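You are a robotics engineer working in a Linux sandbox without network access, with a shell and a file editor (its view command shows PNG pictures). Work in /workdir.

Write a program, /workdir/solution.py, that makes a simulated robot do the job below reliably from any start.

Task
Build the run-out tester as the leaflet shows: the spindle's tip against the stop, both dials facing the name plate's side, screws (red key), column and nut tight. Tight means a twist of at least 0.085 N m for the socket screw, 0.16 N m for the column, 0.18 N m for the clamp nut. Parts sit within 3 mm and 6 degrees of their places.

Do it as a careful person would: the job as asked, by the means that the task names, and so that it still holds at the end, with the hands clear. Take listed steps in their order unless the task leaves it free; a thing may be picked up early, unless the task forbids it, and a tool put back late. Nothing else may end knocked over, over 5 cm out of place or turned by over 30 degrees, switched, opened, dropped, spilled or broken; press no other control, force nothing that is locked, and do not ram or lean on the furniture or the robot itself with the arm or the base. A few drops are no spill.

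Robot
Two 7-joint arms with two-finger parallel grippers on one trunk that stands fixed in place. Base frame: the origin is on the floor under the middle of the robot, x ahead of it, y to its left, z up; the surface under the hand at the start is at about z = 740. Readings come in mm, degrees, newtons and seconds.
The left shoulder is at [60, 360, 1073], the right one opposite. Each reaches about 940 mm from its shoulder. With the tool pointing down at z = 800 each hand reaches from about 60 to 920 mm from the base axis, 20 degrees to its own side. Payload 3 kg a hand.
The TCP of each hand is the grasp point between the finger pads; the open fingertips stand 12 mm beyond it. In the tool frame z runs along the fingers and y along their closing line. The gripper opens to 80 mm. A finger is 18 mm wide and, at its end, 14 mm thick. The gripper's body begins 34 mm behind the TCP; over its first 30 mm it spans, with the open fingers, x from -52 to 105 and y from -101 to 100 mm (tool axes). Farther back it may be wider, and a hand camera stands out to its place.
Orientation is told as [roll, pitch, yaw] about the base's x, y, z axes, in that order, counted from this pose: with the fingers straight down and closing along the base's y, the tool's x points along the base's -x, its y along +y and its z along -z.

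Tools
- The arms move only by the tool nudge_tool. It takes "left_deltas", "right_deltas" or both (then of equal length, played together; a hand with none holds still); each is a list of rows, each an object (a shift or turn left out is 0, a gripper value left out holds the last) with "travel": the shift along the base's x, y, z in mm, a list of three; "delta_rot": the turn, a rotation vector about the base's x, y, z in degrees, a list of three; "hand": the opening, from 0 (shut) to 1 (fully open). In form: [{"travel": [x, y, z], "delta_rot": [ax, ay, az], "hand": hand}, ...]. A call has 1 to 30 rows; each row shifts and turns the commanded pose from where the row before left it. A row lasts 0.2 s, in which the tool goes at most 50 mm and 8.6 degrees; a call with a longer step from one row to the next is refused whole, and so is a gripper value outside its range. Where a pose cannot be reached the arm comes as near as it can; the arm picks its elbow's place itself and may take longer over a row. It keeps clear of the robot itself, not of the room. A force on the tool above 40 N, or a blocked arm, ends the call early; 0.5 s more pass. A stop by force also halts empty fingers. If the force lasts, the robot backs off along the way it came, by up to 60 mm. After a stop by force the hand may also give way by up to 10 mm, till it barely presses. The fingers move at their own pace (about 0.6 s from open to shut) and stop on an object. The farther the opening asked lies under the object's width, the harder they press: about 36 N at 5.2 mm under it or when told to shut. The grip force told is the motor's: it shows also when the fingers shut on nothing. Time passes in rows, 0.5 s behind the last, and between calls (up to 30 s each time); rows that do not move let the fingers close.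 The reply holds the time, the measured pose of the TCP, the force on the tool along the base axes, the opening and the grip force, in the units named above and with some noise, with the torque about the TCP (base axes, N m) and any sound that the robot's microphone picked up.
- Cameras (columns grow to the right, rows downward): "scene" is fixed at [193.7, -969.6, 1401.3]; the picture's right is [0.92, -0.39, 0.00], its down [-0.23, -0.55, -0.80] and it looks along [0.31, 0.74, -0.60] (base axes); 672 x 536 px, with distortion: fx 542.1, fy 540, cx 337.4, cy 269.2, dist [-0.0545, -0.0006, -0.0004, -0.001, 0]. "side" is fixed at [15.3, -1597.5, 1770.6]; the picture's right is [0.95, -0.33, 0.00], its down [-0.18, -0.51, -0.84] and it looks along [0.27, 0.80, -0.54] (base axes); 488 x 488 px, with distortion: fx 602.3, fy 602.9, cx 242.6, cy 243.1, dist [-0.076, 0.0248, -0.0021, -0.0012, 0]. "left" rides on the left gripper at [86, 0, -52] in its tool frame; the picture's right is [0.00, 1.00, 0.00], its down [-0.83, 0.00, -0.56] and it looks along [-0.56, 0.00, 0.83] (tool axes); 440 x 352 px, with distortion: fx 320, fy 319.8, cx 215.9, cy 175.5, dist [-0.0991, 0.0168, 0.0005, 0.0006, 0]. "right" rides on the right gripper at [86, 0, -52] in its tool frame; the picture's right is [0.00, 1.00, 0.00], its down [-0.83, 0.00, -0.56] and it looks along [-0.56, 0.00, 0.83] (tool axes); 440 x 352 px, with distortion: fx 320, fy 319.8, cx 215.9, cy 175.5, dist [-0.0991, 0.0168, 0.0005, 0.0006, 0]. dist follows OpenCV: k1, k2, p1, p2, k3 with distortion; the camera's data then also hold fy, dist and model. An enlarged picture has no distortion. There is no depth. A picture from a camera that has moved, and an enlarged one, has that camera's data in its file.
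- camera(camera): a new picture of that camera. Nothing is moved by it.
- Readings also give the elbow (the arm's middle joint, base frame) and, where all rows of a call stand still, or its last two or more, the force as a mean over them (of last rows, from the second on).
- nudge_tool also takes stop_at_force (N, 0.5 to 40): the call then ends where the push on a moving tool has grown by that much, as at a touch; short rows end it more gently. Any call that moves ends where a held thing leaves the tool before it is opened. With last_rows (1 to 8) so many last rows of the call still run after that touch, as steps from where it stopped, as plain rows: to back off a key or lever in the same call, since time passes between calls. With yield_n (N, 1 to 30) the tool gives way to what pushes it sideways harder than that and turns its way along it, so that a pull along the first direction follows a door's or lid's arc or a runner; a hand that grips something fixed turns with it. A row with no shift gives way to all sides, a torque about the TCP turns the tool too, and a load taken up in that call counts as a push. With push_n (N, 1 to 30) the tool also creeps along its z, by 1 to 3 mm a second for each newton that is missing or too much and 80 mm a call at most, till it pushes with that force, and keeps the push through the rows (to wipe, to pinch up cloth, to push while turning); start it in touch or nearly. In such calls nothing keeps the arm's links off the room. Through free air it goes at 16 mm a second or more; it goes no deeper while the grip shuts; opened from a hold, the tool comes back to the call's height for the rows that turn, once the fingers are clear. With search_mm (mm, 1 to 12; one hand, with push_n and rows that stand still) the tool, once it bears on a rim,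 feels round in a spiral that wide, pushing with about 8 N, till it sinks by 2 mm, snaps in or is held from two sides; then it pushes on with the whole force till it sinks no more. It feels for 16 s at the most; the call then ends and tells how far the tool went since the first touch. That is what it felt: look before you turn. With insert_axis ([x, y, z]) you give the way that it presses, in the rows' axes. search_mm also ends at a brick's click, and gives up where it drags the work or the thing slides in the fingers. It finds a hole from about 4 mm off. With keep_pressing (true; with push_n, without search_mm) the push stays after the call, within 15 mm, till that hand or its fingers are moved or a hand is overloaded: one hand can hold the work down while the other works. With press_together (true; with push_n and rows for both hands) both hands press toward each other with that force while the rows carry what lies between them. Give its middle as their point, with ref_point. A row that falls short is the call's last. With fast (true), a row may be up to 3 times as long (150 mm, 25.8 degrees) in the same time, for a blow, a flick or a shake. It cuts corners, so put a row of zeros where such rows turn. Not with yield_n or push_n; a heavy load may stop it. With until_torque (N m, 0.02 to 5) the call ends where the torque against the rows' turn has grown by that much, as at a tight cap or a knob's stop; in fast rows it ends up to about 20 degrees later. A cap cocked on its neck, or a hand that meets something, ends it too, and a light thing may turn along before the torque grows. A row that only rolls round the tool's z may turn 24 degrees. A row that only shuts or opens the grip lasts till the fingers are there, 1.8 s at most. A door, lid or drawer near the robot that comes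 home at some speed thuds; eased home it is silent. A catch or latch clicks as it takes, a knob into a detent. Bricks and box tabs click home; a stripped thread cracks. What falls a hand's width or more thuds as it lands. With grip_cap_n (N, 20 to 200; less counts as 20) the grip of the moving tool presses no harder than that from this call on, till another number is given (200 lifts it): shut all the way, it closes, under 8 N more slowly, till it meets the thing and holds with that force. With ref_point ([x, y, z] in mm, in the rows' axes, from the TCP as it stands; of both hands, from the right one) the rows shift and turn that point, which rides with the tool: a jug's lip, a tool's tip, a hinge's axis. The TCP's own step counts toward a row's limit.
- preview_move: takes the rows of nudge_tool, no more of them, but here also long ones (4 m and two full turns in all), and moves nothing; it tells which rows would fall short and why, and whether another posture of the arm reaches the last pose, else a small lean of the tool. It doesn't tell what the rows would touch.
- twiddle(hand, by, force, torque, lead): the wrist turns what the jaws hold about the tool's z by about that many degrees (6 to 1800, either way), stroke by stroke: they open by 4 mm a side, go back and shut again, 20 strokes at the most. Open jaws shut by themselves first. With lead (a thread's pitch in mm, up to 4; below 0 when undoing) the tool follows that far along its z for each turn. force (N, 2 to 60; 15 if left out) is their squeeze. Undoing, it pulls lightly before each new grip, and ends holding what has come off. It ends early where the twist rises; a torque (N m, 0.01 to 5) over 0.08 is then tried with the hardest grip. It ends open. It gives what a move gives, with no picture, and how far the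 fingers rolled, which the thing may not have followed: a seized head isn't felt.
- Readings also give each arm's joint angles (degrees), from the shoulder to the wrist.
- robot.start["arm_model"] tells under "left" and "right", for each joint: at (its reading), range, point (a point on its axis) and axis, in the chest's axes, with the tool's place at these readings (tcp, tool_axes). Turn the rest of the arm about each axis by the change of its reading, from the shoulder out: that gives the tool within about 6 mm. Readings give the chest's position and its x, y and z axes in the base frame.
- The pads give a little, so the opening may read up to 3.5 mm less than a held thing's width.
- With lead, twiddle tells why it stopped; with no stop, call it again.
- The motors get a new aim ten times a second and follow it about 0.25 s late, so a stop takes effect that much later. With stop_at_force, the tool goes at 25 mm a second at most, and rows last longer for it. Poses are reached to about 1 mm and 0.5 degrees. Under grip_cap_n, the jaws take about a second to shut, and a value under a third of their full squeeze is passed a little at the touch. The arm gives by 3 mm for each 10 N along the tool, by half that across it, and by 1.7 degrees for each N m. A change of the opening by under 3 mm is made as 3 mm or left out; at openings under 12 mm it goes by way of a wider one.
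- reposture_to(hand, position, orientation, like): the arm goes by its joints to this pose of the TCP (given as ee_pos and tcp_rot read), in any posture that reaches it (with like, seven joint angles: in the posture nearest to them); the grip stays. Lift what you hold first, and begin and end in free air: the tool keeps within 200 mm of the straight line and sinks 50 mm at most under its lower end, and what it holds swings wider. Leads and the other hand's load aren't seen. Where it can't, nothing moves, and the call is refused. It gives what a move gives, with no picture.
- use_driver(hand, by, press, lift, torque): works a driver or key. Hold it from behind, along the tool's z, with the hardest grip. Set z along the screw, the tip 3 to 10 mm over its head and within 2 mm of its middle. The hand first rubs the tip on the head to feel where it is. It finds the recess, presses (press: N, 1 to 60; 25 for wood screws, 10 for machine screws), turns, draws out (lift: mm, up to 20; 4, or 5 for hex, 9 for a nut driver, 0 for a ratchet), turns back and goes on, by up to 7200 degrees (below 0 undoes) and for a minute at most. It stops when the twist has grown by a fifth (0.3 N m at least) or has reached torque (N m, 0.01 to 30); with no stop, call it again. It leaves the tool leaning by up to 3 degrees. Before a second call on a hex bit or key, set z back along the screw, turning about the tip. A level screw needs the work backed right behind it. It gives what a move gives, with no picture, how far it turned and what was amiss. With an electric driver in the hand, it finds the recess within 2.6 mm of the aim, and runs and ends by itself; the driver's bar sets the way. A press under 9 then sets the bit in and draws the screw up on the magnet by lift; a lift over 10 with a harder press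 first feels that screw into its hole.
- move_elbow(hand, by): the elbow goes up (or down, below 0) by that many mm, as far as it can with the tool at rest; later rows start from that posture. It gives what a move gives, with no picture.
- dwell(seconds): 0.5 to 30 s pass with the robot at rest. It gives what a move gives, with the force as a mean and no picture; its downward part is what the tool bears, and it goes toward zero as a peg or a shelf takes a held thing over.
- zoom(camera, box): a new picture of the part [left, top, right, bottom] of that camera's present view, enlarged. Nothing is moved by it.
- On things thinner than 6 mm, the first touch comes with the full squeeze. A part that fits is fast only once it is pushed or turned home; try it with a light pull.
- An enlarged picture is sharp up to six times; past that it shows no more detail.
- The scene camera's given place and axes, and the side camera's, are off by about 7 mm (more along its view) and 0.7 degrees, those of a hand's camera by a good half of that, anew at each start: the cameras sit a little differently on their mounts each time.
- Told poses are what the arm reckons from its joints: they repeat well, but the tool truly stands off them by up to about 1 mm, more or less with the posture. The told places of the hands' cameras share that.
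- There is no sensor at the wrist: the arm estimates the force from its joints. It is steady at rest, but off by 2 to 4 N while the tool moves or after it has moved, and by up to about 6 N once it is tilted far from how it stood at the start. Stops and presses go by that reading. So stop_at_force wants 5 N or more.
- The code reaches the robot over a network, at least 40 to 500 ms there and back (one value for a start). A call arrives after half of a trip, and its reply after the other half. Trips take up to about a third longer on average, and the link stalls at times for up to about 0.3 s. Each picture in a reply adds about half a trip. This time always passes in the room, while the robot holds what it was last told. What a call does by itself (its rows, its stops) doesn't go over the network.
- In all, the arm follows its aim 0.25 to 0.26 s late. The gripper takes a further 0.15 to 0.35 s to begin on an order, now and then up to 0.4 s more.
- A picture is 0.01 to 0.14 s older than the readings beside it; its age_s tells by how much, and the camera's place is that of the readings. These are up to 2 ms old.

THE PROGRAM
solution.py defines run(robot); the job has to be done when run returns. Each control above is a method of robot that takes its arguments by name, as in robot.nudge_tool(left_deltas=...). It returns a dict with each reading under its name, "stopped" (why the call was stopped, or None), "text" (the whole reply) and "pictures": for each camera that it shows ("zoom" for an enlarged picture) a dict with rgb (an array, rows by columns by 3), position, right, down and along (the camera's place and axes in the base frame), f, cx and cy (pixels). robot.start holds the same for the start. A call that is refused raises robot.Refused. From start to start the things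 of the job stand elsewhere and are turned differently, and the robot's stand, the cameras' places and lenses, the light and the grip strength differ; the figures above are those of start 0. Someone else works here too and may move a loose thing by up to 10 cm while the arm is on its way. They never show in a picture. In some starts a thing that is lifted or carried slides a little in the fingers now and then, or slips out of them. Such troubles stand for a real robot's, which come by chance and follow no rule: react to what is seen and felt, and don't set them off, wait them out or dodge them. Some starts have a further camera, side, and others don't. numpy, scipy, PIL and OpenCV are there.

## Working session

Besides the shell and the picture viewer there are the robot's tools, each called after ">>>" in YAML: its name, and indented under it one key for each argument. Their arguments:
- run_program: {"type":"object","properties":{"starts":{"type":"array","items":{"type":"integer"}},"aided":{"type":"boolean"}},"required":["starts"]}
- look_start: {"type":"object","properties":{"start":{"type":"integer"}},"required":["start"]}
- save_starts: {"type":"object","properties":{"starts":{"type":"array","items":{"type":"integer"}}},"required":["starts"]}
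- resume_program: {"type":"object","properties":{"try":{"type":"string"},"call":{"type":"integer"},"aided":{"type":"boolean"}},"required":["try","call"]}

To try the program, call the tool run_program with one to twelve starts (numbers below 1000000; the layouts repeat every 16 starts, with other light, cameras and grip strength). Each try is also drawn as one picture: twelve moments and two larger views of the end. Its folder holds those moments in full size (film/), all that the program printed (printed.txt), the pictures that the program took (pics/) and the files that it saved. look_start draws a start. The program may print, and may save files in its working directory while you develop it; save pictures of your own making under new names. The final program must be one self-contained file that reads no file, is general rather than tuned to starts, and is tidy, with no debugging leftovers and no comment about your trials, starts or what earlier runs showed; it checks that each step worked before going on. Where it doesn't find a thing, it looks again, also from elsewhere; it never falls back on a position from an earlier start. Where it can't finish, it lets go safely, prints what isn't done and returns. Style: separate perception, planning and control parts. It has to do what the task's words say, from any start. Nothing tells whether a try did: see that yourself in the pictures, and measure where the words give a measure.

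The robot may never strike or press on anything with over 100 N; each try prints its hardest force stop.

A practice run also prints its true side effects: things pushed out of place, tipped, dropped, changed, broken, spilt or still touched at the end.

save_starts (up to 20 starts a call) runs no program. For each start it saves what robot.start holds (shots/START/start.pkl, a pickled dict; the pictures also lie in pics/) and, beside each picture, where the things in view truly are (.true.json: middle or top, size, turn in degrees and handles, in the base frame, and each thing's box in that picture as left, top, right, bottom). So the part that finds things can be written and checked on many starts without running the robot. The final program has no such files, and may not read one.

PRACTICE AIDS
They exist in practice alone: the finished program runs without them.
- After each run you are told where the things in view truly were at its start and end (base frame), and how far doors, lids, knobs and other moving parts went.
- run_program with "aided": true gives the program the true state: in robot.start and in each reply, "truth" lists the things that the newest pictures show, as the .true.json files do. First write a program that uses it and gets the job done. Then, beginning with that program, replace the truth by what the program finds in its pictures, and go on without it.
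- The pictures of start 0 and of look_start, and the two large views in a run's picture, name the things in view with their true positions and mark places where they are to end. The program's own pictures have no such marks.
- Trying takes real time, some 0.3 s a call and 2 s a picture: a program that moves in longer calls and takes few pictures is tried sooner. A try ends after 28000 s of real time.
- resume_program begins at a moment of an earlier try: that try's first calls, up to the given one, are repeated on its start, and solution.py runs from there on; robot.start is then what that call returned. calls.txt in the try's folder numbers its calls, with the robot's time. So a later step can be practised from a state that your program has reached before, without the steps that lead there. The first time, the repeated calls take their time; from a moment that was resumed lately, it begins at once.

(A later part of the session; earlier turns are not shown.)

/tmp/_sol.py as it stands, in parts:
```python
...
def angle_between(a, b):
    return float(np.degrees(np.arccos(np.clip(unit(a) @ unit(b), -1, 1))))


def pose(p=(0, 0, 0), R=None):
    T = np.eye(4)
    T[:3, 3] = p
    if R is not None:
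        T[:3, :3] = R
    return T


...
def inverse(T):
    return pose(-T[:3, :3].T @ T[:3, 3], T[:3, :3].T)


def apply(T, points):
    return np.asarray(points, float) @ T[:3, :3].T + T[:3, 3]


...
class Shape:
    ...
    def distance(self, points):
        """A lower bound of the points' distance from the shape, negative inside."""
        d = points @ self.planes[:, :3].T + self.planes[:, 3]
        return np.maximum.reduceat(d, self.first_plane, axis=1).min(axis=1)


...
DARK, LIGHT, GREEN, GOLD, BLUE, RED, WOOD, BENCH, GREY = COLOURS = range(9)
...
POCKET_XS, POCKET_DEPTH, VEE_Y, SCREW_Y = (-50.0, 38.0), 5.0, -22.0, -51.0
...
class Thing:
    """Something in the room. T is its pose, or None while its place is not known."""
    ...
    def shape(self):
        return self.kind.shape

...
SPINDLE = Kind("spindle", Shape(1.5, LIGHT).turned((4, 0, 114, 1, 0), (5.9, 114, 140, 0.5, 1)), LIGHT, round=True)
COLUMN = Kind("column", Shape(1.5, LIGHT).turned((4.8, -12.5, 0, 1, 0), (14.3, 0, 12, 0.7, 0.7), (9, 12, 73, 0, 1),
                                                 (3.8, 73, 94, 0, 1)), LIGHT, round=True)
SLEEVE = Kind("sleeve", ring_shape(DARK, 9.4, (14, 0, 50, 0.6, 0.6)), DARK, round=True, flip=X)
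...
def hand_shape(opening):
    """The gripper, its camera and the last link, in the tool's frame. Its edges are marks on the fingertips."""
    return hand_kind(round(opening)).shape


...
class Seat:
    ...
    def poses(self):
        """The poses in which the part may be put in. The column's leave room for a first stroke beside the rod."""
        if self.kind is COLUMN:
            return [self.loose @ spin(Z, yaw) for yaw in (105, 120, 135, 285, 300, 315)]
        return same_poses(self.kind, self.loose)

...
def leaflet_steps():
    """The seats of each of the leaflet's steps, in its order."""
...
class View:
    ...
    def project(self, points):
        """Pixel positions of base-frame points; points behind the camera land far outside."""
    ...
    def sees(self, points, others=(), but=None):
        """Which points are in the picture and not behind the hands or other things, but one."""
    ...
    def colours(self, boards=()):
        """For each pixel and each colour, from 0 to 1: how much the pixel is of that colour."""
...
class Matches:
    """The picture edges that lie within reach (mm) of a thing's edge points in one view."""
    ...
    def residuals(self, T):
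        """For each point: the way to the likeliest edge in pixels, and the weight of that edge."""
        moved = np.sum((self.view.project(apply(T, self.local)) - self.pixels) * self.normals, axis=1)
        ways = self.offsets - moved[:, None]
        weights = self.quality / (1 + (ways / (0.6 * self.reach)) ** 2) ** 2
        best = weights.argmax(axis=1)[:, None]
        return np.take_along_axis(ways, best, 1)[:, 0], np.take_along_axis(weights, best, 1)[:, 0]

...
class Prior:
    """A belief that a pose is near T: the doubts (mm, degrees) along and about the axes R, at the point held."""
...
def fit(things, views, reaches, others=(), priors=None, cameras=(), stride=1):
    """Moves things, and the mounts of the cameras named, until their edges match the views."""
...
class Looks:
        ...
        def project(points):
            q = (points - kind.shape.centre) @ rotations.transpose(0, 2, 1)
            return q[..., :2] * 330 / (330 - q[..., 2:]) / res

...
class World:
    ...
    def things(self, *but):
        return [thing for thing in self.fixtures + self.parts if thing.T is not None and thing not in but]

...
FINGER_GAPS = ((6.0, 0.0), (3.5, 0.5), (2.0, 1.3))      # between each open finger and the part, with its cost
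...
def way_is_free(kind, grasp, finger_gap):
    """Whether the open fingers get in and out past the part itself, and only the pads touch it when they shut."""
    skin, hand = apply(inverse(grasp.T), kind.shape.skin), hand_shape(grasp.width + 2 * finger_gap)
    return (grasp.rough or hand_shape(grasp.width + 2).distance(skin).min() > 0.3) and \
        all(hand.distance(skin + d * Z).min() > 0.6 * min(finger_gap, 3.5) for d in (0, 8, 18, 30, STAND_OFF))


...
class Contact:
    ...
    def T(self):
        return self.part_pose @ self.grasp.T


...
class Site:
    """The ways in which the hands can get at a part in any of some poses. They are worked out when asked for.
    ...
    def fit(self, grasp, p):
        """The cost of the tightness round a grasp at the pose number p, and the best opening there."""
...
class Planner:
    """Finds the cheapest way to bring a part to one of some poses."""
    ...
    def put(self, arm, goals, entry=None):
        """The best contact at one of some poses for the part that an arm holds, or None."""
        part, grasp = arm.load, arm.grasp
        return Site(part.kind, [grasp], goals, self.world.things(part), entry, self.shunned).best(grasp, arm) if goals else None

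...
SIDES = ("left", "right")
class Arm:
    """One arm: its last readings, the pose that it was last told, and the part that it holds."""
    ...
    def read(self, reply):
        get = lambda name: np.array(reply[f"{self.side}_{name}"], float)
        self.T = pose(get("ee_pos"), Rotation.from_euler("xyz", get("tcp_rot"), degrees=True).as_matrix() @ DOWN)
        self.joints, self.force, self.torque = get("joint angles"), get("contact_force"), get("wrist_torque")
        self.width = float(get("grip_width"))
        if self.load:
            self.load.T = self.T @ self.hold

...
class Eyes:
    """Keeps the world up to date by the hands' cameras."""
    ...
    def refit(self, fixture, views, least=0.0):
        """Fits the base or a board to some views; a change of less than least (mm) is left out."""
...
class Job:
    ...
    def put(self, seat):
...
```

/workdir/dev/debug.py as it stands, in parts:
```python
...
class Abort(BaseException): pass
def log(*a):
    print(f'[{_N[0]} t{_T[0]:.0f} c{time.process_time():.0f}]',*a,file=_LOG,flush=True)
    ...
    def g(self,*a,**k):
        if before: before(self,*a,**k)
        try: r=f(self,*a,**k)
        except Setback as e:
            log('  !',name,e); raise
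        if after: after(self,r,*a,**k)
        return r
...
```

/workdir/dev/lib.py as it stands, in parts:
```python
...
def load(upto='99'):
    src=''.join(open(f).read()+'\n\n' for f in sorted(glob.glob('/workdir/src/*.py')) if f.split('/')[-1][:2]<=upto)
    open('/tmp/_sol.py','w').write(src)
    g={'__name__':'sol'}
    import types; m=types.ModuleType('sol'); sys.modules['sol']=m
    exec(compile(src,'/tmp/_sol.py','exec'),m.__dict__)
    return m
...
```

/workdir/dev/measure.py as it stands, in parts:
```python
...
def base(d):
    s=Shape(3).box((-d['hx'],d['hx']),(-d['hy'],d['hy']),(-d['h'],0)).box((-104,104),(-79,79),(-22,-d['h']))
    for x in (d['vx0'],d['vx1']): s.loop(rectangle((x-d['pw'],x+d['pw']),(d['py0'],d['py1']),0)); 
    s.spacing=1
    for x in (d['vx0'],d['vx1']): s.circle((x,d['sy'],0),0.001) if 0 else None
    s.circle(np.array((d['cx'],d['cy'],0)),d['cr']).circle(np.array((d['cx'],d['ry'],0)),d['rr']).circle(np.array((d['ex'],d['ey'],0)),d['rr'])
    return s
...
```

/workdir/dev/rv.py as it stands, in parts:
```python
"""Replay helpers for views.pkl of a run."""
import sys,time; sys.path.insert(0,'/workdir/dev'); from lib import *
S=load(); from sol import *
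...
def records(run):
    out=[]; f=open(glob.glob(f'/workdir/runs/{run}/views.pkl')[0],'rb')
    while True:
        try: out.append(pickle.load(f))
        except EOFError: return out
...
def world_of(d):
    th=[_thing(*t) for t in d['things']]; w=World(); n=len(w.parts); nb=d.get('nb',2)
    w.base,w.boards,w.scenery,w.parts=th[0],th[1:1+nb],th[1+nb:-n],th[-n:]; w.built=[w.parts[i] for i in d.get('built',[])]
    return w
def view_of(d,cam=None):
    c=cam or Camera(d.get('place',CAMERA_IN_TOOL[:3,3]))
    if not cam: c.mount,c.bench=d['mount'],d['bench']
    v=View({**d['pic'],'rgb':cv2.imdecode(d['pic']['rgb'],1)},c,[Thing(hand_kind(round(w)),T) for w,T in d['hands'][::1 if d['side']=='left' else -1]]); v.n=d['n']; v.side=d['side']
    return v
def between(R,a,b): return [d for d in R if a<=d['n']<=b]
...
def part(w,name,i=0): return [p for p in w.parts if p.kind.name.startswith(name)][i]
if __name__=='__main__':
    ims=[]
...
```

View /tmp/m.png

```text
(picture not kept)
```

```bash
cd /workdir; cat src/20_models.py | sed -n '1,187p'
```

```text
# ======================================================================================
# Models: the kit, its surroundings and the hand. A part's z axis points up once it is built in
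# ======================================================================================

DARK, LIGHT, GREEN, GOLD, BLUE, RED, WOOD, BENCH, GREY = COLOURS = range(9)
SOFT = -1       # stands for the colour of cloth, which may be brushed

TABLE_Z, BOARD_Z, BASE_Z = 740.0, 750.0, 762.0
POCKET_XS, POCKET_DEPTH, VEE_Y, SCREW_Y = (-50.0, 38.0), 5.0, -22.0, -51.0
COLUMN_XY, ROD_XY, STOP_XY = (-6.0, 48.0), (-6.0, 14.0), (-72.5, VEE_Y)
KEY_BLOCK_HEIGHT, KEY_HANDLE, SCREW_LENGTH = 50.0, 104.5, 22.0
ARM_FLANK = (-36.0, -70.0, 3.0)     # the spot on the gauge arm that leads when the nut drags it round


def base_shape():
    shape = Shape(3, GREY).box((-100, 100), (-75, 75), (-14, 0)).box((-104, 104), (-79, 79), (-22, -14))
    shape.spacing = 1.5
    for x in POCKET_XS:
        shape.loop(rectangle((x - 7.3, x + 7.3), (-60.3, -6.7), 0))
    for xy, radius in ((COLUMN_XY, 4.9), (ROD_XY, 4.1), (STOP_XY, 4.1)):
        shape.hole((*xy, 0), radius)
    return shape


def vee_board_shape():
    shape = Shape(4, WOOD).box((-135, 135), (-155, 155), (-10, 0))
    shape.box((-110, 110), (11, 39), (0, 20.5)).box((60, 110), (-104, -76), (0, KEY_BLOCK_HEIGHT))
    for x, ys in itertools.product((-50, 34), ((94, 104.5), (115.5, 126))):
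        shape.box((x - 4, x + 4), ys, (0, 25))
    shape.spacing = 2
    return shape.hole((-85, 25, 20.5), 3.3).hole((-35, 25, 20.5), 3.3).hole((85, -90, KEY_BLOCK_HEIGHT), 3.3)


def gauge_board_shape():
    shape = Shape(4, WOOD).box((-135, 135), (-155, 155), (-10, 0))
    shape.box((-110, 110), (96.5, 124.5), (0, 46)).box((50, 110), (2, 38), (0, 16.5))
    for x in (-86.5, -20):
        shape.box((x - 4, x + 4), (-135, -50.5), (0, 10))
    shape.spacing = 2
    for x, y, radius, height in ((0, 20, 8, 12), (-70, 20, 3.5, 5), (80.5, -90.5, 3.5, 5)):
        shape.turned((radius, 0, height, 0, 0), centre=(x, y, 0))
    for centre, radius in (((-70, 110.5, 46), 4.5), ((0, 110.5, 46), 4.5), ((80, 20, 16.5), 5.4)):
        shape.hole(centre, radius)
    return shape


def leaflet_shape():
    sheet = rectangle((-210, 210), (0, 297), 0) @ turn(X, 63).T
    return Shape(8, GREY).loop(sheet).solid(np.vstack([sheet, rectangle((-210, 210), (0, 135), 0)]))


def vee_shape():
    profile = [(15, 0), (15, 34), (7, 34), (0, 27), (-7, 34), (-15, 34), (-15, 9.4), (-38, 9.4), (-38, 0)]
    shape = Shape(1.2, GREEN).prism([(-7, y, z) for y, z in profile], X * 14, [(0, 1, 2, 3), (0, 3, 4, 5, 6), (0, 6, 7, 8)])
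    return shape.circle(np.array([0, -29, 9.4]), 3.3).circle(np.array([0, -29, 0]), 3.3)


def arm_shape():
    outline = [(-16, 16), (16, 16), (16, -60), (36, -60), (36, -80), (-36, -80), (-36, -60), (-16, -60)]
    shape = Shape(2, BLUE).prism([(x, y, 0) for x, y in outline], Z * 12, [(0, 1, 2, 7), (3, 4, 5, 6)])
    for (x, y, radius), z in itertools.product(((0, 0, 9.3), (0, -34, 4.3), (-23, -70, 4.2), (23, -70, 4.2)), (0, 12)):
        shape.circle(np.array([x, y, z]), radius)
    return shape


def dial_shape():
    shape = Shape(1.5, LIGHT).turned((20, -9, 6.6, 0.7, 0), (18.8, 8.5, 9.2, 0, 0), axis=-Y)
    shape.turned((7, -26, -19, 0.4, 0), (4, -48, -26, 0.8, 0), (1.6, -68, -48, 1, 0))
    return shape.paint(DARK).turned((21, 6.6, 9, 0, 0.4), axis=-Y).turned((3.25, 19.5, 28, 0, 0.5))


def key_shape():
    tip = np.array([2.89 * turn(Z, angle) @ Y for angle in range(0, 360, 60)])
    shape = Shape(2, RED).rounded_box((-33, 33), (-7.5, 7.5), (97, 112), 4)
    shape.paint(DARK).solid(np.vstack([tip, tip + 97 * Z])).sides(0 * Z, 97 * Z, 2.85)
    shape.spacing = 0.4
    return shape.loop(tip)


def ring_shape(colour, bore, *sections):
    shape = Shape(1.2, colour).turned(*sections)
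    return shape.circle(Z * sections[0][1], bore).circle(Z * sections[-1][2], bore)


@dataclass(eq=False)
class Kind:
    """A sort of thing. round: alike all round its z axis; flip: an axis about which half a turn changes nothing."""
    name: str
    shape: Shape
    colour: int
    count: int = 1
    round: bool = False
    flip: np.ndarray = None

    def likenesses(self, T):
        """The poses that look just like T, the most upright first; turns of a round thing are left out."""
        if self.flip is None:
            return [T]
        flipped = T @ pose(self.shape.centre) @ spin(self.flip, 180) @ pose(-self.shape.centre)
        return [T, flipped] if T[2, 2] >= flipped[2, 2] - 1e-9 else [flipped, T]


@dataclass(eq=False)
class Thing:
    """Something in the room. T is its pose, or None while its place is not known."""
    kind: Kind
    T: np.ndarray = None
    score: float = 0.0

    @property
    def shape(self):
        return self.kind.shape

    @property
    def centre(self):
        return apply(self.T, self.shape.centre)

    def distance_to(self, other):
        points = np.vstack([self.shape.skin[::3], self.shape.cores])
        return float(other.shape.distance(apply(inverse(other.T) @ self.T, points)).min())


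BASE = Kind("base", base_shape(), GREY)
VEE_BOARD = Kind("vee board", vee_board_shape(), WOOD)
GAUGE_BOARD = Kind("gauge board", gauge_board_shape(), WOOD)
LEAFLET = Kind("leaflet", leaflet_shape(), GREY)
VEE = Kind("vee block", vee_shape(), GREEN, count=2)
SCREW = Kind("socket screw", Shape(0.7, DARK).turned((2.85, 0, 16, 0.8, 0), (4.95, 16, 22, 0.3, 0.5)),
             DARK, count=2, round=True)
KEY = Kind("key", key_shape(), RED)
ROD = Kind("guide rod", Shape(1.5, LIGHT).turned((4, 0, 100, 1, 1)), LIGHT, round=True, flip=X)
STOP = Kind("end stop", Shape(1.2, GOLD).turned((4, 0, 14, 1, 0), (6, 14, 52, 0, 0.8)), GOLD, round=True)
SPINDLE = Kind("spindle", Shape(1.5, LIGHT).turned((4, 0, 114, 1, 0), (5.9, 114, 140, 0.5, 1)), LIGHT, round=True)
COLUMN = Kind("column", Shape(1.5, LIGHT).turned((4.8, -12.5, 0, 1, 0), (14.3, 0, 12, 0.7, 0.7), (9, 12, 73, 0, 1),
                                                 (3.8, 73, 94, 0, 1)), LIGHT, round=True)
SLEEVE = Kind("sleeve", ring_shape(DARK, 9.4, (14, 0, 50, 0.6, 0.6)), DARK, round=True, flip=X)
ARM = Kind("gauge arm", arm_shape(), BLUE, flip=Y)
WASHER = Kind("washer", ring_shape(GOLD, 4.4, (14, 0, 8, 0.6, 0.6)), GOLD, round=True, flip=X)
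NUT = Kind("clamp nut", ring_shape(DARK, 4.1, (10, 0, 5, 0.5, 0), (16.2, 5, 20, 0.7, 0.7)), DARK, round=True)
DIAL = Kind("dial", dial_shape(), LIGHT, count=2)
PARTS = (ARM, KEY, VEE, STOP, WASHER, DIAL, COLUMN, SPINDLE, ROD, SLEEVE, NUT, SCREW)
HOME = {kind: VEE_BOARD if kind in (VEE, SCREW, KEY, ROD, STOP, SPINDLE) else GAUGE_BOARD for kind in PARTS}

# Where the boards hold a part when it is stowed.
HOLDERS = {
    KEY: [(VEE_BOARD, pose((85, -90, 0)))],
    ROD: [(VEE_BOARD, pose((85, 25, 0)))],
    STOP: [(VEE_BOARD, pose((25, 25, 6)))],
    SPINDLE: [(VEE_BOARD, pose((-70, 110, 20), frame(X, Y)))],
    SCREW: [(VEE_BOARD, pose((x, 25, 4.5))) for x in (-85, -35)],
    ARM: [(GAUGE_BOARD, pose((-20, -92.5, 10), turn(Z, -90)))],
    COLUMN: [(GAUGE_BOARD, pose((80, 20, 16.5)))],
    DIAL: [(GAUGE_BOARD, pose((x, 110.5, 72), turn(Z, yaw))) for x in (-70, 0) for yaw in (0, 180)],
}
PLAY_IN_HOLDER = ((1.5, 1.5, 0.5), (0.5, 0.5, 4))       # along and about the base's axes

FULL_OPENING = 80.0
CAMERA_IN_TOOL = pose((86, 0, -52), frame((-0.5623, 0, 0.8269), Y))

# Edges on the side of a fingertip that faces the camera, as (mm from the pad's face, z) at both ends.
FINGER_MARKS = (((9.2, -5), (9.2, 7)), ((14.3, -5), (14.3, 7)), ((1, 8.95), (8, 8.95)), ((10, 9.15), (13, 9.15)),
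                ((1, -6.2), (6.5, -6.2)))


def hand_shape(opening):
    """The gripper, its camera and the last link, in the tool's frame. Its edges are marks on the fingertips."""
    return hand_kind(round(opening)).shape


@lru_cache(maxsize=None)
def hand_kind(opening):
    shape = Shape(3, DARK)
    for sign in (-1, 1):
        def slab(half_x, inner, outer, z):
            return rectangle((-half_x, half_x), (sign * (opening / 2 + inner), sign * (opening / 2 + outer)), z)
        shape.solid(np.vstack([slab(6.5, 0, 13, 12), slab(9, 0, 14.5, 9.5), slab(9, 0, 14.5, -6)]))
        shape.solid(np.vstack([slab(9, 6, 14.5, -6), slab(10.5, 16, 26, -23)]))
        shape.solid(np.vstack([slab(10.5, 11, 26, -23), slab(10.5, 11, 26, -34)]))
    shape.box((-21, 21), (-102, 102), (-100, -34)).box((-52, -21), (-15, 15), (-100, -40))
    shape.solid(np.array([(x, y, z) for y in (-14, 14) for x, z in ((90, -46), (112, -68), (96, -83), (73, -62))]))
    shape.solid(np.array([(x, y, z) for y in (-7, 7) for x, z in ((21, -89), (21, -104), (80, -66), (85, -78))]))
    shape.turned((46, -215, -100, 0, 0)).box((-15, 15), (-104, -60), (-122, -100))
    shape.solid(np.vstack([rectangle((0, 100), (-32, 32), z) for z in (-148, -110)]) @ turn(Z, 135).T)
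    shape.spacing = 0.8
    for sign, ends in itertools.product((-1, 1), FINGER_MARKS):
        shape.line(*((9, sign * (opening / 2 + y), z) for y, z in ends))
    return Kind("hand", shape, DARK)
```

```bash
cd /workdir; cat > /tmp/t3.py <<'E'
import sys,pickle; sys.path.insert(0,'/workdir/dev')
from rv import *
np.set_printoptions(suppress=True,precision=2)
def setup(run,st):
    start=pickle.load(open(f'/workdir/runs/{run}/start.pkl','rb')); d=pickle.load(open(f'/workdir/runs/{run}/state_{st}.pkl','rb'))
    w=world_of(d); arms=[Arm(s,start) for s in SIDES]
    for a,(m,b,l,h,aim,a.pinch) in zip(arms,d['arms']):
        a.load=None if l is None else w.parts[l]; a.hold=h; a.T=a.aim=aim
    return w,arms,Planner(w,arms)
def why(pl,arm,seat):
    w=pl.world; goals=[w.base.T@T for T in seat.poses()]; g=arm.grasp
    print('grasp',g.T[:3,3],g.T[:3,2],g.coaxial,g.width)
    s=Site(seat.kind,[g],goals,w.things(arm.load),seat.entry)
    print('free',[way_is_free(seat.kind,g,f) for f,_ in FINGER_GAPS])
    skin=apply(inverse(g.T),seat.kind.shape.skin)
    for f,_ in FINGER_GAPS: print(f,[round(hand_shape(g.width+2*f).distance(skin+d*Z).min(),2) for d in (0,8,18,30,45)])
    print('put',pl.put(arm,goals,seat.entry))
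if __name__=='__main__':
    seats=[s for ss in leaflet_steps() for s in ss]
    w,arms,pl=setup('041_start97',574); why(pl,arms[0],next(s for s in seats if s.kind is COLUMN))
    w,arms,pl=setup('041_start100',739); R=records('041_start100')
    for n,i in ((760,1),(776,0),(791,1),(808,0)):
        d=between(R,n,n)[0]; w=world_of(d); pl.world=w; a=arms[i]; a.load=part(w,'sleeve'); a.hold=inverse(d['hands'][i][1])@a.load.T; a.pinch=28
        why(pl,a,next(s for s in seats if s.kind is SLEEVE))
E
python /tmp/t3.py 2>&1 | cut -c1-200
```

```text
grasp [ 0.28  0.03 86.06] [-0. -0. -1.] True 7.6
free [False, False, False]
6.0 [np.float64(2.04), np.float64(6.26), np.float64(6.26), np.float64(10.05), np.float64(25.05)]
3.5 [np.float64(1.05), np.float64(3.76), np.float64(3.76), np.float64(10.05), np.float64(25.05)]
2.0 [np.float64(1.04), np.float64(2.26), np.float64(2.26), np.float64(10.05), np.float64(25.05)]
put None
grasp [ 0.29 -0.16 47.74] [-0.01 -0.   -1.  ] True 28
free [True, True, True]
6.0 [np.float64(6.17), np.float64(6.18), np.float64(6.2), np.float64(15.64), np.float64(30.64)]
3.5 [np.float64(3.68), np.float64(3.69), np.float64(4.28), np.float64(15.64), np.float64(30.64)]
2.0 [np.float64(2.18), np.float64(2.19), np.float64(3.69), np.float64(15.64), np.float64(30.64)]
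put None
grasp [ 0.65  0.07 47.78] [ 0. -0. -1.] True 28
free [True, True, True]
6.0 [np.float64(6.28), np.float64(6.28), np.float64(6.28), np.float64(15.74), np.float64(30.74)]
3.5 [np.float64(3.78), np.float64(3.78), np.float64(4.34), np.float64(15.74), np.float64(30.74)]
2.0 [np.float64(2.28), np.float64(2.28), np.float64(3.75), np.float64(15.74), np.float64(30.74)]
put None
grasp [ 0.1  -0.03 47.81] [ 0.02 -0.   -1.  ] True 28
free [True, True, True]
6.0 [np.float64(6.26), np.float64(6.29), np.float64(6.32), np.float64(15.55), np.float64(30.54)]
3.5 [np.float64(3.77), np.float64(3.8), np.float64(4.3), np.float64(15.55), np.float64(30.54)]
2.0 [np.float64(2.27), np.float64(2.3), np.float64(3.71), np.float64(15.55), np.float64(30.54)]
put None
grasp [-0.04  0.07 48.95] [-0. -0. -1.] True 28
free [True, True, True]
6.0 [np.float64(6.28), np.float64(6.28), np.float64(6.28), np.float64(16.9), np.float64(31.9)]
3.5 [np.float64(3.78), np.float64(3.78), np.float64(4.94), np.float64(16.9), np.float64(31.9)]
2.0 [np.float64(2.28), np.float64(2.28), np.float64(4.92), np.float64(16.9), np.float64(31.9)]
put Contact(arm=<sol.Arm object at 0x7fedf2994910>, grasp=Grasp(T=array([[-1.  , -0.  , -0.  , -0.04],
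       [-0.  ,  1.  , -0.  ,  0.07],
       [ 0.  , -0.  , -1.  , 48.95],
       [ 0.  ,  0.  ,  0.  ,  1.  ]]), width=28, cost=0, rough=True, spot=0.0, family=()), part_pose=array([[ -0.8 ,  -0.6 ,   0.  , 437.27],
       [  0.6 ,  -0.8 ,  -0.  , 120.45],
       [  0.  ,   0.  ,   1.  , 774.43],
       [  0.  ,   0.  ,   0.  ,   1.  ]]), opening=40.0, posture=array([  30.41,   12.74,    1.8 ,  147.29,   -1.05,   19.92, -183.37]), cost=np.float64(0.030494934004195985))
```

```bash
cd /workdir; cat > /tmp/t4.py <<'E'
import glob,re,collections,numpy as np
d=collections.defaultdict(list); c=collections.defaultdict(list); h=collections.defaultdict(list)
for f in sorted(glob.glob('/workdir/runs/03[5-8]_*/log.txt')+glob.glob('/workdir/runs/041_*/log.txt')):
    r=f.split('/')[3].replace('_start',':')
    for l in open(f):
        m=re.match(r'\[(\d+) .*?\] shows (.*) (True|False|None) ([-\d.]+)',l)
        if m: d[m[2]].append((float(m[4]),m[3][0],r,m[1]))
        m=re.match(r'\[(\d+) .*?\] confirm (.*) (True) ([-\d.]+)',l)
        if m: c[m[2]].append((float(m[4]),r,m[1]))
for k,v in d.items():
    v.sort(); print(k,len(v),'med',np.median([x[0] for x in v]),' '.join(f'{s}{t}({r}:{n})' for s,t,r,n in v if s<0.45)[:900])
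E
python /tmp/t4.py; for s in 96 98 99 102 104 109 111; do echo "-- $s"; grep "  ! " runs/041_start$s/log.txt | grep -v "! put\|! finish" | cut -c1-100; done
```

```text
vee block 44 med 0.655 
socket screw 55 med 0.63 0.25F(041:98:454) 0.25F(041:98:454) 0.26F(041:99:308) 0.27F(041:99:308) 0.34T(041:98:320) 0.35T(041:100:419)
key 22 med 0.66 0.31F(041:98:529)
guide rod 27 med 0.58 0.15F(038:83:642) 0.33F(041:98:620) 0.34F(041:98:617) 0.36T(038:83:645) 0.4T(041:98:623) 0.42T(041:101:1493) 0.43T(041:109:446) 0.43T(041:97:471)
end stop 45 med 0.71 
spindle 32 med 0.47 0.21F(038:86:1510) 0.21F(038:86:1510) 0.25F(038:86:1507) 0.29F(038:86:1504) 0.29F(041:101:443) 0.3F(041:111:759) 0.33F(041:101:446) 0.33F(041:101:446) 0.39T(041:111:762) 0.41T(038:85:547) 0.41T(041:102:510) 0.41T(041:104:739)
column 17 med 0.52 
sleeve 14 med 0.68 
gauge arm 29 med 0.65 0.44F(038:83:736)
washer 12 med 0.79 
clamp nut 13 med 0.7 
dial 62 med 0.57 0.24F(038:84:1247) 0.27F(038:84:1159) 0.28F(038:84:1162) 0.28F(038:84:1162) 0.3F(038:84:1156) 0.31F(038:84:1250) 0.33T(038:84:1357) 0.35T(038:84:1409) 0.44T(038:84:1253)
-- 96
[724 t1188 c149]   ! lower the washer did not go in
[733 t1202 c149]   ! lower the washer did not go in
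-- 98
[315 t545 c89]   ! enter the key has slid in the fingers
[404 t691 c92]   ! enter the key has slid in the fingers
[409 t700 c92]   ! travel the key has slipped out
[450 t772 c105]   ! follow the key has slipped out
[450 t772 c105]   ! travel the key has slipped out
[483 t826 c114]   ! alarm the key is not where it was
[483 t826 c114]   ! sight the key is not where it was
[494 t845 c115]   ! alarm the key is not where it was
[494 t845 c115]   ! sight the key is not where it was
[913 t1500 c142]   ! follow the washer has slipped out
[913 t1500 c142]   ! travel the washer has slipped out
-- 99
[304 t519 c84]   ! height_over the socket screw is not on its thread
[385 t641 c103]   ! alarm the key is not where it was
[385 t641 c103]   ! sight the key is not where it was
[395 t654 c104]   ! close_in the key was missed
[614 t971 c121]   ! follow the spindle has slipped out
[614 t971 c121]   ! travel the spindle has slipped out
-- 102
[924 t1495 c133]   ! close_in the dial was missed
-- 104
[711 t1083 c106]   ! lower the washer did not go in
[721 t1098 c107]   ! lower the washer did not go in
-- 109
[357 t591 c80]   ! enter the key has slid in the fingers
-- 111
[114 t191 c58]   ! alarm the socket screw is not where it was
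[114 t191 c58]   ! sight the socket screw is not where it was
[149 t240 c65]   ! travel the socket screw has slipped out
[406 t610 c114]   ! enter the key has slid in the fingers
[456 t686 c127]   ! follow the key has slipped out
[456 t686 c127]   ! travel the key has slipped out
[493 t743 c141]   ! close_in the key was missed
[517 t791 c143]   ! close_in the key was missed
[529 t806 c144]   ! close_in the key was missed
[580 t874 c151]   ! travel no clear way was found
```

```bash
cd /workdir; cat src/30_view.py
```

```text
# ======================================================================================
# Perception: pictures
# ======================================================================================

PIXEL_ORIGIN = 0.5
EDGE_CONTRAST = 5.0
DIRECTIONS = 8


def ramp(x, low, high):
    return np.clip((x - low) / (high - low), 0, 1)


def colour_norm(d):
    """The size of a colour difference, with hue counting more than brightness."""
    grey = d.mean(axis=-1)
    return np.sqrt(grey ** 2 + 1.5 * ((d - grey[..., None]) ** 2).sum(axis=-1))


def edge_quality(along, across):
    """From 0 to 1: how surely a change of colour along a normal is an edge with that normal."""
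    clean = np.maximum(along - 0.7 * across - 1.0, 0)
    return clean ** 2 / (clean ** 2 + EDGE_CONTRAST ** 2) * (0.7 + 0.3 * clean / (clean + 25))


def tints(rgb, blur):
    """Redness, greenness and brightness on a log scale; shade changes only the last."""
    r, g, b = np.moveaxis(np.log(cv2.GaussianBlur(rgb.astype(np.float32), (0, 0), blur) + 4), -1, 0)
    return np.stack([r - b, g - (r + b) / 2, (r + g + b) / 3], axis=-1)


class Camera:
    """A hand's camera: its told place in the tool's frame, its offset from that, and the bench's tint in it."""

    def __init__(self, place):
        self.place, self.mount = place, np.eye(4)
        self.bench = np.zeros(3, np.float32)

    def balance(self, rgb):
        """Finds the bench's tint in a wide picture: it is common there, and so is the boards' redder one."""
        t = tints(rgb, 1.5).reshape(-1, 3)
        counts, reds, greens = np.histogram2d(t[:, 0], t[:, 1], (80, 60), ((-0.4, 1.2), (-0.25, 0.35)))
        counts = cv2.GaussianBlur(counts, (0, 0), 1.5)
        both = counts[:-18] * np.sqrt(counts[18:])
        i, j = np.unravel_index(both.argmax(), both.shape)
        near = (np.abs(t[:, 0] - reds[i]) < 0.07) & (np.abs(t[:, 1] - greens[j]) < 0.035)
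        self.bench = np.median(t[near], axis=0)


class View:
    """One picture with its camera. hands are the robot's hands as things, the camera's own first."""

    def __init__(self, picture, camera, hands):
        self.rgb, self.camera, self.hands = np.asarray(picture["rgb"]), camera, hands
        u, _, vt = np.linalg.svd(np.column_stack([picture["right"], picture["down"], picture["along"]]))
        self.told = pose(apply(hands[0].T, camera.place), u @ vt)
        self.f = np.array([picture["f"], picture.get("fy", picture["f"])], float)
        self.c = np.array([picture["cx"], picture["cy"]], float)
        self.dist = np.asarray(picture.get("dist", np.zeros(5)), float)
        self.size = np.array(self.rgb.shape[1::-1])
        self.tones = np.sqrt(cv2.GaussianBlur(self.rgb.astype(np.float32), (0, 0), 0.7) + 6) * 16
        self.place()

    def place(self, correction=np.eye(4)):
        self.T = correction @ self.told @ self.camera.mount
        self.eye = self.T[:3, 3]

    def project(self, points):
        """Pixel positions of base-frame points; points behind the camera land far outside."""
        q = (points - self.eye) @ self.T[:3, :3]
        z = np.maximum(q[..., 2], 1e-3)
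        x, y = q[..., 0] / z, q[..., 1] / z
        if self.dist.any():
            k1, k2, p1, p2, _ = self.dist
            r2 = np.minimum(x * x + y * y, 1.5)
            g = 1 + r2 * (k1 + r2 * k2)
            x, y = x * g + 2 * p1 * x * y + p2 * (r2 + 2 * x * x), y * g + p1 * (r2 + 2 * y * y) + 2 * p2 * x * y
        return np.clip(np.stack([x, y], axis=-1) * self.f + self.c - PIXEL_ORIGIN, -9999, 9999)

    def rays(self, pixels):
        K = np.array([[self.f[0], 0, self.c[0]], [0, self.f[1], self.c[1]], [0, 0, 1]])
        pixels = np.asarray(pixels, float).reshape(-1, 1, 2) + PIXEL_ORIGIN
        xy = cv2.undistortPoints(pixels, K, self.dist)[:, 0]
        return unit(np.column_stack([xy, np.ones(len(xy))]) @ self.T[:3, :3].T)

    def on_level(self, pixels, z):
        """Where the sight lines of pixels meet a level plane."""
        rays = self.rays(pixels)
        return self.eye + rays * ((z - self.eye[2]) / np.minimum(rays[:, 2], -1e-3))[:, None]

    def inside(self, pixels, margin=0):
        return ((pixels >= margin) & (pixels <= self.size - 1 - margin)).all(axis=-1)

    def scale(self, point):
        """Pixels per millimetre at a point."""
        return self.f[0] / max((point - self.eye) @ self.T[:3, 2], 1.0)

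    def sees(self, points, others=(), but=None):
        """Which points are in the picture and not behind the hands or other things, but one."""
        seen = self.inside(self.project(points), 3)
        if seen.any():
            middle = points.mean(0)
            spread = np.linalg.norm(points - middle, axis=1).max()
            sight = unit(self.eye - middle)
            for thing, shrink in [(t, -1.0) for t in self.hands] + [(t, 0.7) for t in others]:
                off = thing.centre - middle
                if seen.any() and thing is not but and np.linalg.norm(off - sight * max(off @ sight, 0)) < spread + thing.shape.radius:
                    back = inverse(thing.T)
                    seen[seen] = ~thing.shape.hides(apply(back, points[seen]), apply(back, self.eye), shrink)
        return seen

    def silhouette(self, things, grow=0):
        """A mask of the pixels that things cover, grown or shrunk by some pixels."""
        mask = np.zeros(self.size[::-1], np.uint8)
        for thing in things:
            for hull, _ in thing.shape.solids:
                corners = apply(thing.T, hull.points[hull.vertices])
                corners = corners[(corners - self.eye) @ self.T[:3, 2] > 25]
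                if len(corners) > 2:
                    cv2.fillConvexPoly(mask, cv2.convexHull(np.rint(self.project(corners)).astype(np.int32)), 1)
        kernel = np.ones((2 * abs(int(grow)) + 1,) * 2, np.uint8)
        return (cv2.dilate if grow > 0 else cv2.erode)(mask, kernel).astype(bool)

    def colours(self, boards=()):
        """For each pixel and each colour, from 0 to 1: how much the pixel is of that colour."""
        red, green, bright = np.moveaxis(tints(self.rgb, 0.9 if self.dist.any() else 1.4) - self.camera.bench, -1, 0)
        wooden = self.silhouette(boards, -2)
        maps = np.zeros((*red.shape, len(COLOURS)), np.float32)
        maps[..., GREEN] = ramp(green - 0.15 * red, 0.12, 0.32) * ramp(-red, -0.4, -0.1)
        maps[..., GOLD] = ramp(green, 0.04, 0.14) * ramp(red, 0.35, 0.7)
        maps[..., BLUE] = ramp(-red, 0.45, 0.75) * (1 - maps[..., GREEN])
        maps[..., RED] = ramp(-green, 0.2, 0.4) * ramp(red, 0.3, 0.6)
        plain = np.clip(1 - maps.sum(axis=-1), 0, 1)
        neutral = plain * np.where(wooden, ramp(-red, -0.38, -0.15), ramp(-red - green, 0.04, 0.15))
        maps[..., WOOD] = plain * ramp(red, 0.2, 0.38)
        maps[..., BENCH] = np.clip(plain - neutral - maps[..., WOOD], 0, 1) * ramp(bright, -1.2, -0.8)
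        maps[..., GREY] = neutral
        maps[..., LIGHT] = np.maximum(neutral * ramp(bright, -1.0, -0.5), plain * ramp(bright, 0.5, 0.7))
        maps[..., DARK] = plain * ramp(-bright, 0.3, 0.7) * np.maximum(neutral, 0.6 * ramp(-bright, 1.2, 1.9))
        return maps

    def stands_out(self, face):
        """For the pixels of a mask that covers a plain steel face, from 0 to 1: how much brighter or warmer each is."""
        v, u = np.nonzero(face)
        shades = tints(self.rgb, 1.2)[v, u]
        terms = np.column_stack([((u - u.mean()) / 100) ** i * ((v - v.mean()) / 100) ** j for i in range(4) for j in range(4 - i)])
        off, few = shades - np.median(shades, axis=0), slice(None, None, len(u) // 3000 + 1)
        for scale in (0.4, 0.2, 0.1, 0.06):
            weights = 1 / (1 + (np.linalg.norm(off[few], axis=1, keepdims=True) / scale) ** 2)
            off = shades - terms @ np.linalg.lstsq(terms[few] * weights, shades[few] * weights, rcond=None)[0]
        return np.maximum(ramp(off[:, 2], 0.08, 0.3), ramp(off[:, 0], 0.04, 0.12))

    def changes(self, before, but):
        """For each pixel, from 0 to 1: how it differs from an earlier view from about here; some things are left out."""
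        grid = np.dstack(np.meshgrid(*map(np.arange, self.size)))
        pixels = before.project(self.on_level(grid, TABLE_Z + 5)).reshape(grid.shape)
        then, kernel = sample(before.tones, pixels), np.ones((3, 3), np.uint8)
        then *= np.median(self.tones / then, axis=(0, 1))
        beyond = self.tones - np.clip(self.tones, cv2.erode(then, kernel), cv2.dilate(then, kernel))
        counts = before.inside(pixels, 2) & ~self.silhouette(but, 3) & ~self.silhouette(self.hands + before.hands, 8)
        return ramp(colour_norm(beyond), 4, 14) * counts

    def contrast(self, pixels, normals, reach, step):
        """Edge strength along the normals, from -reach to reach steps, and across them."""
        offsets = np.arange(-reach - 1, reach + 2) * step
        across = normals[:, ::-1] * (1, -1)
        image = self.tones if step <= 1 else cv2.GaussianBlur(self.tones, (0, 0), 0.5 * step)
        lanes = [sample(image, (pixels + across * side * step)[:, None] + offsets[None, :, None] * normals[:, None])
                 for side in (-1, 0, 1)]
        mean = sum(lanes) / 3
        return colour_norm(mean[:, 2:] - mean[:, :-2]), colour_norm(lanes[2] - lanes[0])[:, 1:-1]


def sample(image, pixels):
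    """An image's values at a grid of pixel positions."""
    u, v = pixels[..., 0].astype(np.float32), pixels[..., 1].astype(np.float32)
    planes = [image[..., i:i + 4] for i in range(0, image.shape[2], 4)] if image.ndim == 3 else [image]
    return np.dstack([cv2.remap(np.ascontiguousarray(plane), u, v, cv2.INTER_LINEAR, borderMode=cv2.BORDER_REPLICATE)
                      for plane in planes])


class Patch:
    """A view redrawn on a plane through the pose T, with res mm to a cell.

    layers holds, for each edge direction and then for each colour, how well each cell shows it."""

    def __init__(self, view, colours, covered, T, res, half):
        self.view, self.T, self.res, self.half = view, T, res, np.broadcast_to(half, 2)
        u, v = np.meshgrid(*(np.arange(-n, n + 1) * res for n in self.half))
        self.points = apply(T, np.dstack([u, v, 0 * u]))
        pixels = view.project(self.points)
        blur = 0.4 * res * view.scale(T[:3, 3])
        soften = lambda image: cv2.GaussianBlur(image, (0, 0), blur) if blur > 0.7 else image
        self.valid = view.inside(pixels, 1) & (sample(covered.astype(np.float32), pixels)[..., 0] < 0.5)
        tones = sample(soften(view.tones), pixels)
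        gain = 0.25 * max(1.0, 0.4 / blur) ** 0.7
        du, dv = (gain * cv2.Sobel(tones, cv2.CV_32F, *order) for order in ((1, 0), (0, 1)))
        angles = np.pi * np.arange(DIRECTIONS) / DIRECTIONS
        along = np.stack([colour_norm(du * np.float32(np.cos(a)) + dv * np.float32(np.sin(a))) for a in angles])
        strongest = along.max(axis=0)
        ridge = ramp(strongest / (cv2.blur(strongest, (5, 5)) + 1), 0.8, 1.3)
        edges = ridge * edge_quality(0.7 * along, np.roll(along, DIRECTIONS // 2, axis=0))
        edges = [0.3 * e + 0.7 * cv2.dilate(e, np.ones((3, 3), np.uint8)) for e in edges]
        self.layers = np.concatenate([edges, np.moveaxis(sample(soften(colours), pixels), -1, 0)])
        self.blank(~self.valid)

    def blank(self, cells):
        self.valid &= ~cells
        self.layers[:, cells] = 0.25

    def cells(self, points):
        """Where the sight lines of points cross the patch, in cells from its middle."""
        back = inverse(self.T)
        eye, points = apply(back, self.view.eye), apply(back, points)
        return (eye[:2] + (points[..., :2] - eye[:2]) * eye[2] / (eye[2] - points[..., 2:])) / self.res


def direction_layer(along):
    """The layer that shows edges which run along these 2D vectors."""
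    return np.rint(np.arctan2(along[..., 0], -along[..., 1]) * DIRECTIONS / np.pi).astype(int) % DIRECTIONS
```

```bash
cd /workdir; cat > /tmp/t5.py <<'E'
import sys,re; sys.path.insert(0,'/workdir/dev')
from rv import *
def greens(w,v,p,T):
    col=v.colours()[...,GREEN]; out=[]
    for x in POCKET_XS:
        pts=apply(T,np.array([(x+dx,VEE_Y+dy,27.66+2) for dx in (-3,0,3) for dy in (-1.5,0,1.5)]))
        s=v.sees(pts,w.things(p)); 
        if s.mean()<0.6: out.append(np.nan); continue
        u,vv=np.rint(v.project(pts[s])).astype(int).T; out.append(col[vv,u].mean())
    return out
def es(p,views,others,reach):
    ms=[m for m in (Matches(v,p,reach,others) for v in views) if m.count>=4]; sh=[m.share for m in ms]
    return sum(m.share*m.residuals(p.T)[1].mean() for m in ms)/max(sum(sh),1e-9)
for f in sorted(glob.glob('/workdir/runs/03[5-8]_*/log.txt')+glob.glob('/workdir/runs/041_*/log.txt')):
    run=f.split('/')[3]; ns=sorted({int(m[1]) for l in open(f) for m in [re.match(r'\[(\d+) .*?\] shows spindle',l)] if m})
    if not ns or not glob.glob(f'/workdir/runs/{run}/views.pkl'): continue
    R=records(run)
    for n in ns[:3]:
        d=between(R,n,n)[0]; w=world_of(d); v=view_of(d); p=part(w,'spindle')
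        wide=view_of(between(R,n-1,n-1)[0]) if between(R,n-1,n-1) else v
        with contextlib.suppress(Failure): Eyes(None,w,None).refit(w.base,[wide])
        o=w.things(p); s=Thing(SPINDLE,p.T); fit([s],[v],(3,2,1.2),o,[Prior(p.T,(1.0,)*3,(2.0,)*3)])
        g=greens(w,v,p,w.base.T); g2=greens(w,v,p,w.base.T@pose((0,11,4)))
        print(run[1:3],run[9:],n,'edge',*[f'{es(s,[v],o,r):.2f}' for r in (1.2,2.5,4)],'green',np.round(g,2),'shoulder',np.round(g2,2),'elev',round(90-angle_between(v.eye-p.centre,Z)))
E
python /tmp/t5.py 2>&1 | cut -c1-200 | head -40
```

```text
38 83 449 edge 0.48 0.63 0.71 green [0. 0.] shoulder [0.   0.05] elev 38
38 83 652 edge 0.53 0.64 0.70 green [0. 0.] shoulder [1. 1.] elev 76
38 83 791 edge 0.52 0.64 0.69 green [0. 0.] shoulder [ nan 0.47] elev 56
38 84 605 edge 0.59 0.67 0.69 green [nan  0.] shoulder [nan  1.] elev 75
38 85 547 edge 0.41 0.57 0.63 green [nan  0.] shoulder [nan  1.] elev 76
38 86 549 edge 0.46 0.59 0.66 green [nan  0.] shoulder [nan  1.] elev 83
38 86 900 edge 0.46 0.61 0.69 green [0. 0.] shoulder [1.   0.74] elev 59
38 86 1504 edge 0.29 0.46 0.55 green [0. 0.] shoulder [1.   0.95] elev 58
38 90 462 edge 0.52 0.65 0.70 green [nan  0.] shoulder [nan 0.9] elev 72
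38 91 674 edge 0.46 0.58 0.65 green [nan  0.] shoulder [ nan 0.92] elev 71
38 91 810 edge 0.50 0.64 0.70 green [0. 0.] shoulder [0.89 0.34] elev 57
41 100 576 edge 0.57 0.65 0.71 green [0. 0.] shoulder [0.59 0.98] elev 54
41 101 443 edge 0.43 0.58 0.66 green [0. 0.] shoulder [0.76 1.  ] elev 54
41 101 446 edge 0.42 0.56 0.62 green [0. 0.] shoulder [0.67 0.67] elev 56
41 102 510 edge 0.44 0.55 0.62 green [0. 0.] shoulder [0.68 0.88] elev 54
41 104 464 edge 0.54 0.65 0.69 green [0. 0.] shoulder [0.14 0.52] elev 56
41 104 739 edge 0.42 0.54 0.60 green [0. 0.] shoulder [0.66  nan] elev 57
41 109 507 edge 0.59 0.72 0.77 green [0. 0.] shoulder [nan 0.7] elev 54
41 111 759 edge 0.41 0.51 0.57 green [0. 0.] shoulder [0.66 0.99] elev 53
41 111 762 edge 0.46 0.57 0.64 green [0. 0.] shoulder [0.99 1.  ] elev 54
41 96 444 edge 0.50 0.67 0.74 green [0. 0.] shoulder [0.03 0.38] elev 54
41 96 751 edge 0.48 0.64 0.71 green [0. 0.] shoulder [ nan 0.45] elev 54
41 97 533 edge 0.61 0.71 0.76 green [0. 0.] shoulder [0.1  0.94] elev 54
41 97 587 edge 0.54 0.61 0.67 green [0. 0.] shoulder [1. 1.] elev 59
41 97 600 edge 0.57 0.69 0.73 green [0. 0.] shoulder [0.65 0.75] elev 55
41 98 683 edge 0.56 0.69 0.72 green [0. 0.] shoulder [0.09 0.48] elev 55
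41 99 646 edge 0.58 0.71 0.76 green [0. 0.] shoulder [0.13 0.44] elev 55
```

```bash
cd /workdir; python dev/rv.py 038_start86:1504:1504:spindle 038_start86:1507:1507:spindle 038_start86:1510:1510:spindle; cat > /tmp/t6.py <<'E'
import sys,re; sys.path.insert(0,'/workdir/dev')
from rv import *
exec(open('/tmp/t5.py').read().split('for f in sorted')[0])
for run,a,b in (('038_start86',1503,1510),('041_start100',808,1200)):
    for d in between(records(run),a,b):
        w=world_of(d); v=view_of(d); p=part(w,'spindle'); g=greens(w,v,p,w.base.T)
        if not np.isnan(g).all(): print(d['n'],np.round(g,2),'elev',round(90-angle_between(v.eye-p.centre,Z)),end=' | ')
    print()
E
python /tmp/t6.py
```

```text
1503 [0. 0.] elev 58 | 1504 [0. 0.] elev 58 | 1506 [1. 0.] elev 57 | 1507 [1. 0.] elev 57 | 1509 [0.36 0.  ] elev 54 | 1510 [0.45 0.  ] elev 54 | 
808 [0.97  nan] elev 74 | 836 [nan  0.] elev 78 | 847 [nan  0.] elev 78 | 851 [nan  0.] elev 74 | 859 [nan  0.] elev 77 | 861 [0.12  nan] elev 32 | 920 [1. 0.] elev 50 | 927 [0.33  nan] elev 50 | 1031 [ 0. nan] elev 49 | 1058 [0.74 0.  ] elev 10 | 1074 [nan  0.] elev 75 | 1103 [nan  0.] elev 17 | 1110 [nan  0.] elev 17 | 1130 [0.82  nan] elev 40 | 1131 [0.78  nan] elev 40 | 1133 [0.73  nan] elev 57 | 1134 [0.67  nan] elev 57 | 1154 [0.65 0.  ] elev 10 | 1170 [ 1. nan] elev 68 | 1183 [0.69  nan] elev 41 | 1184 [0.67  nan] elev 41 | 1186 [0.94  nan] elev 58 | 1187 [ 1. nan] elev 58 | 1189 [ 1. nan] elev 66 | 
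```

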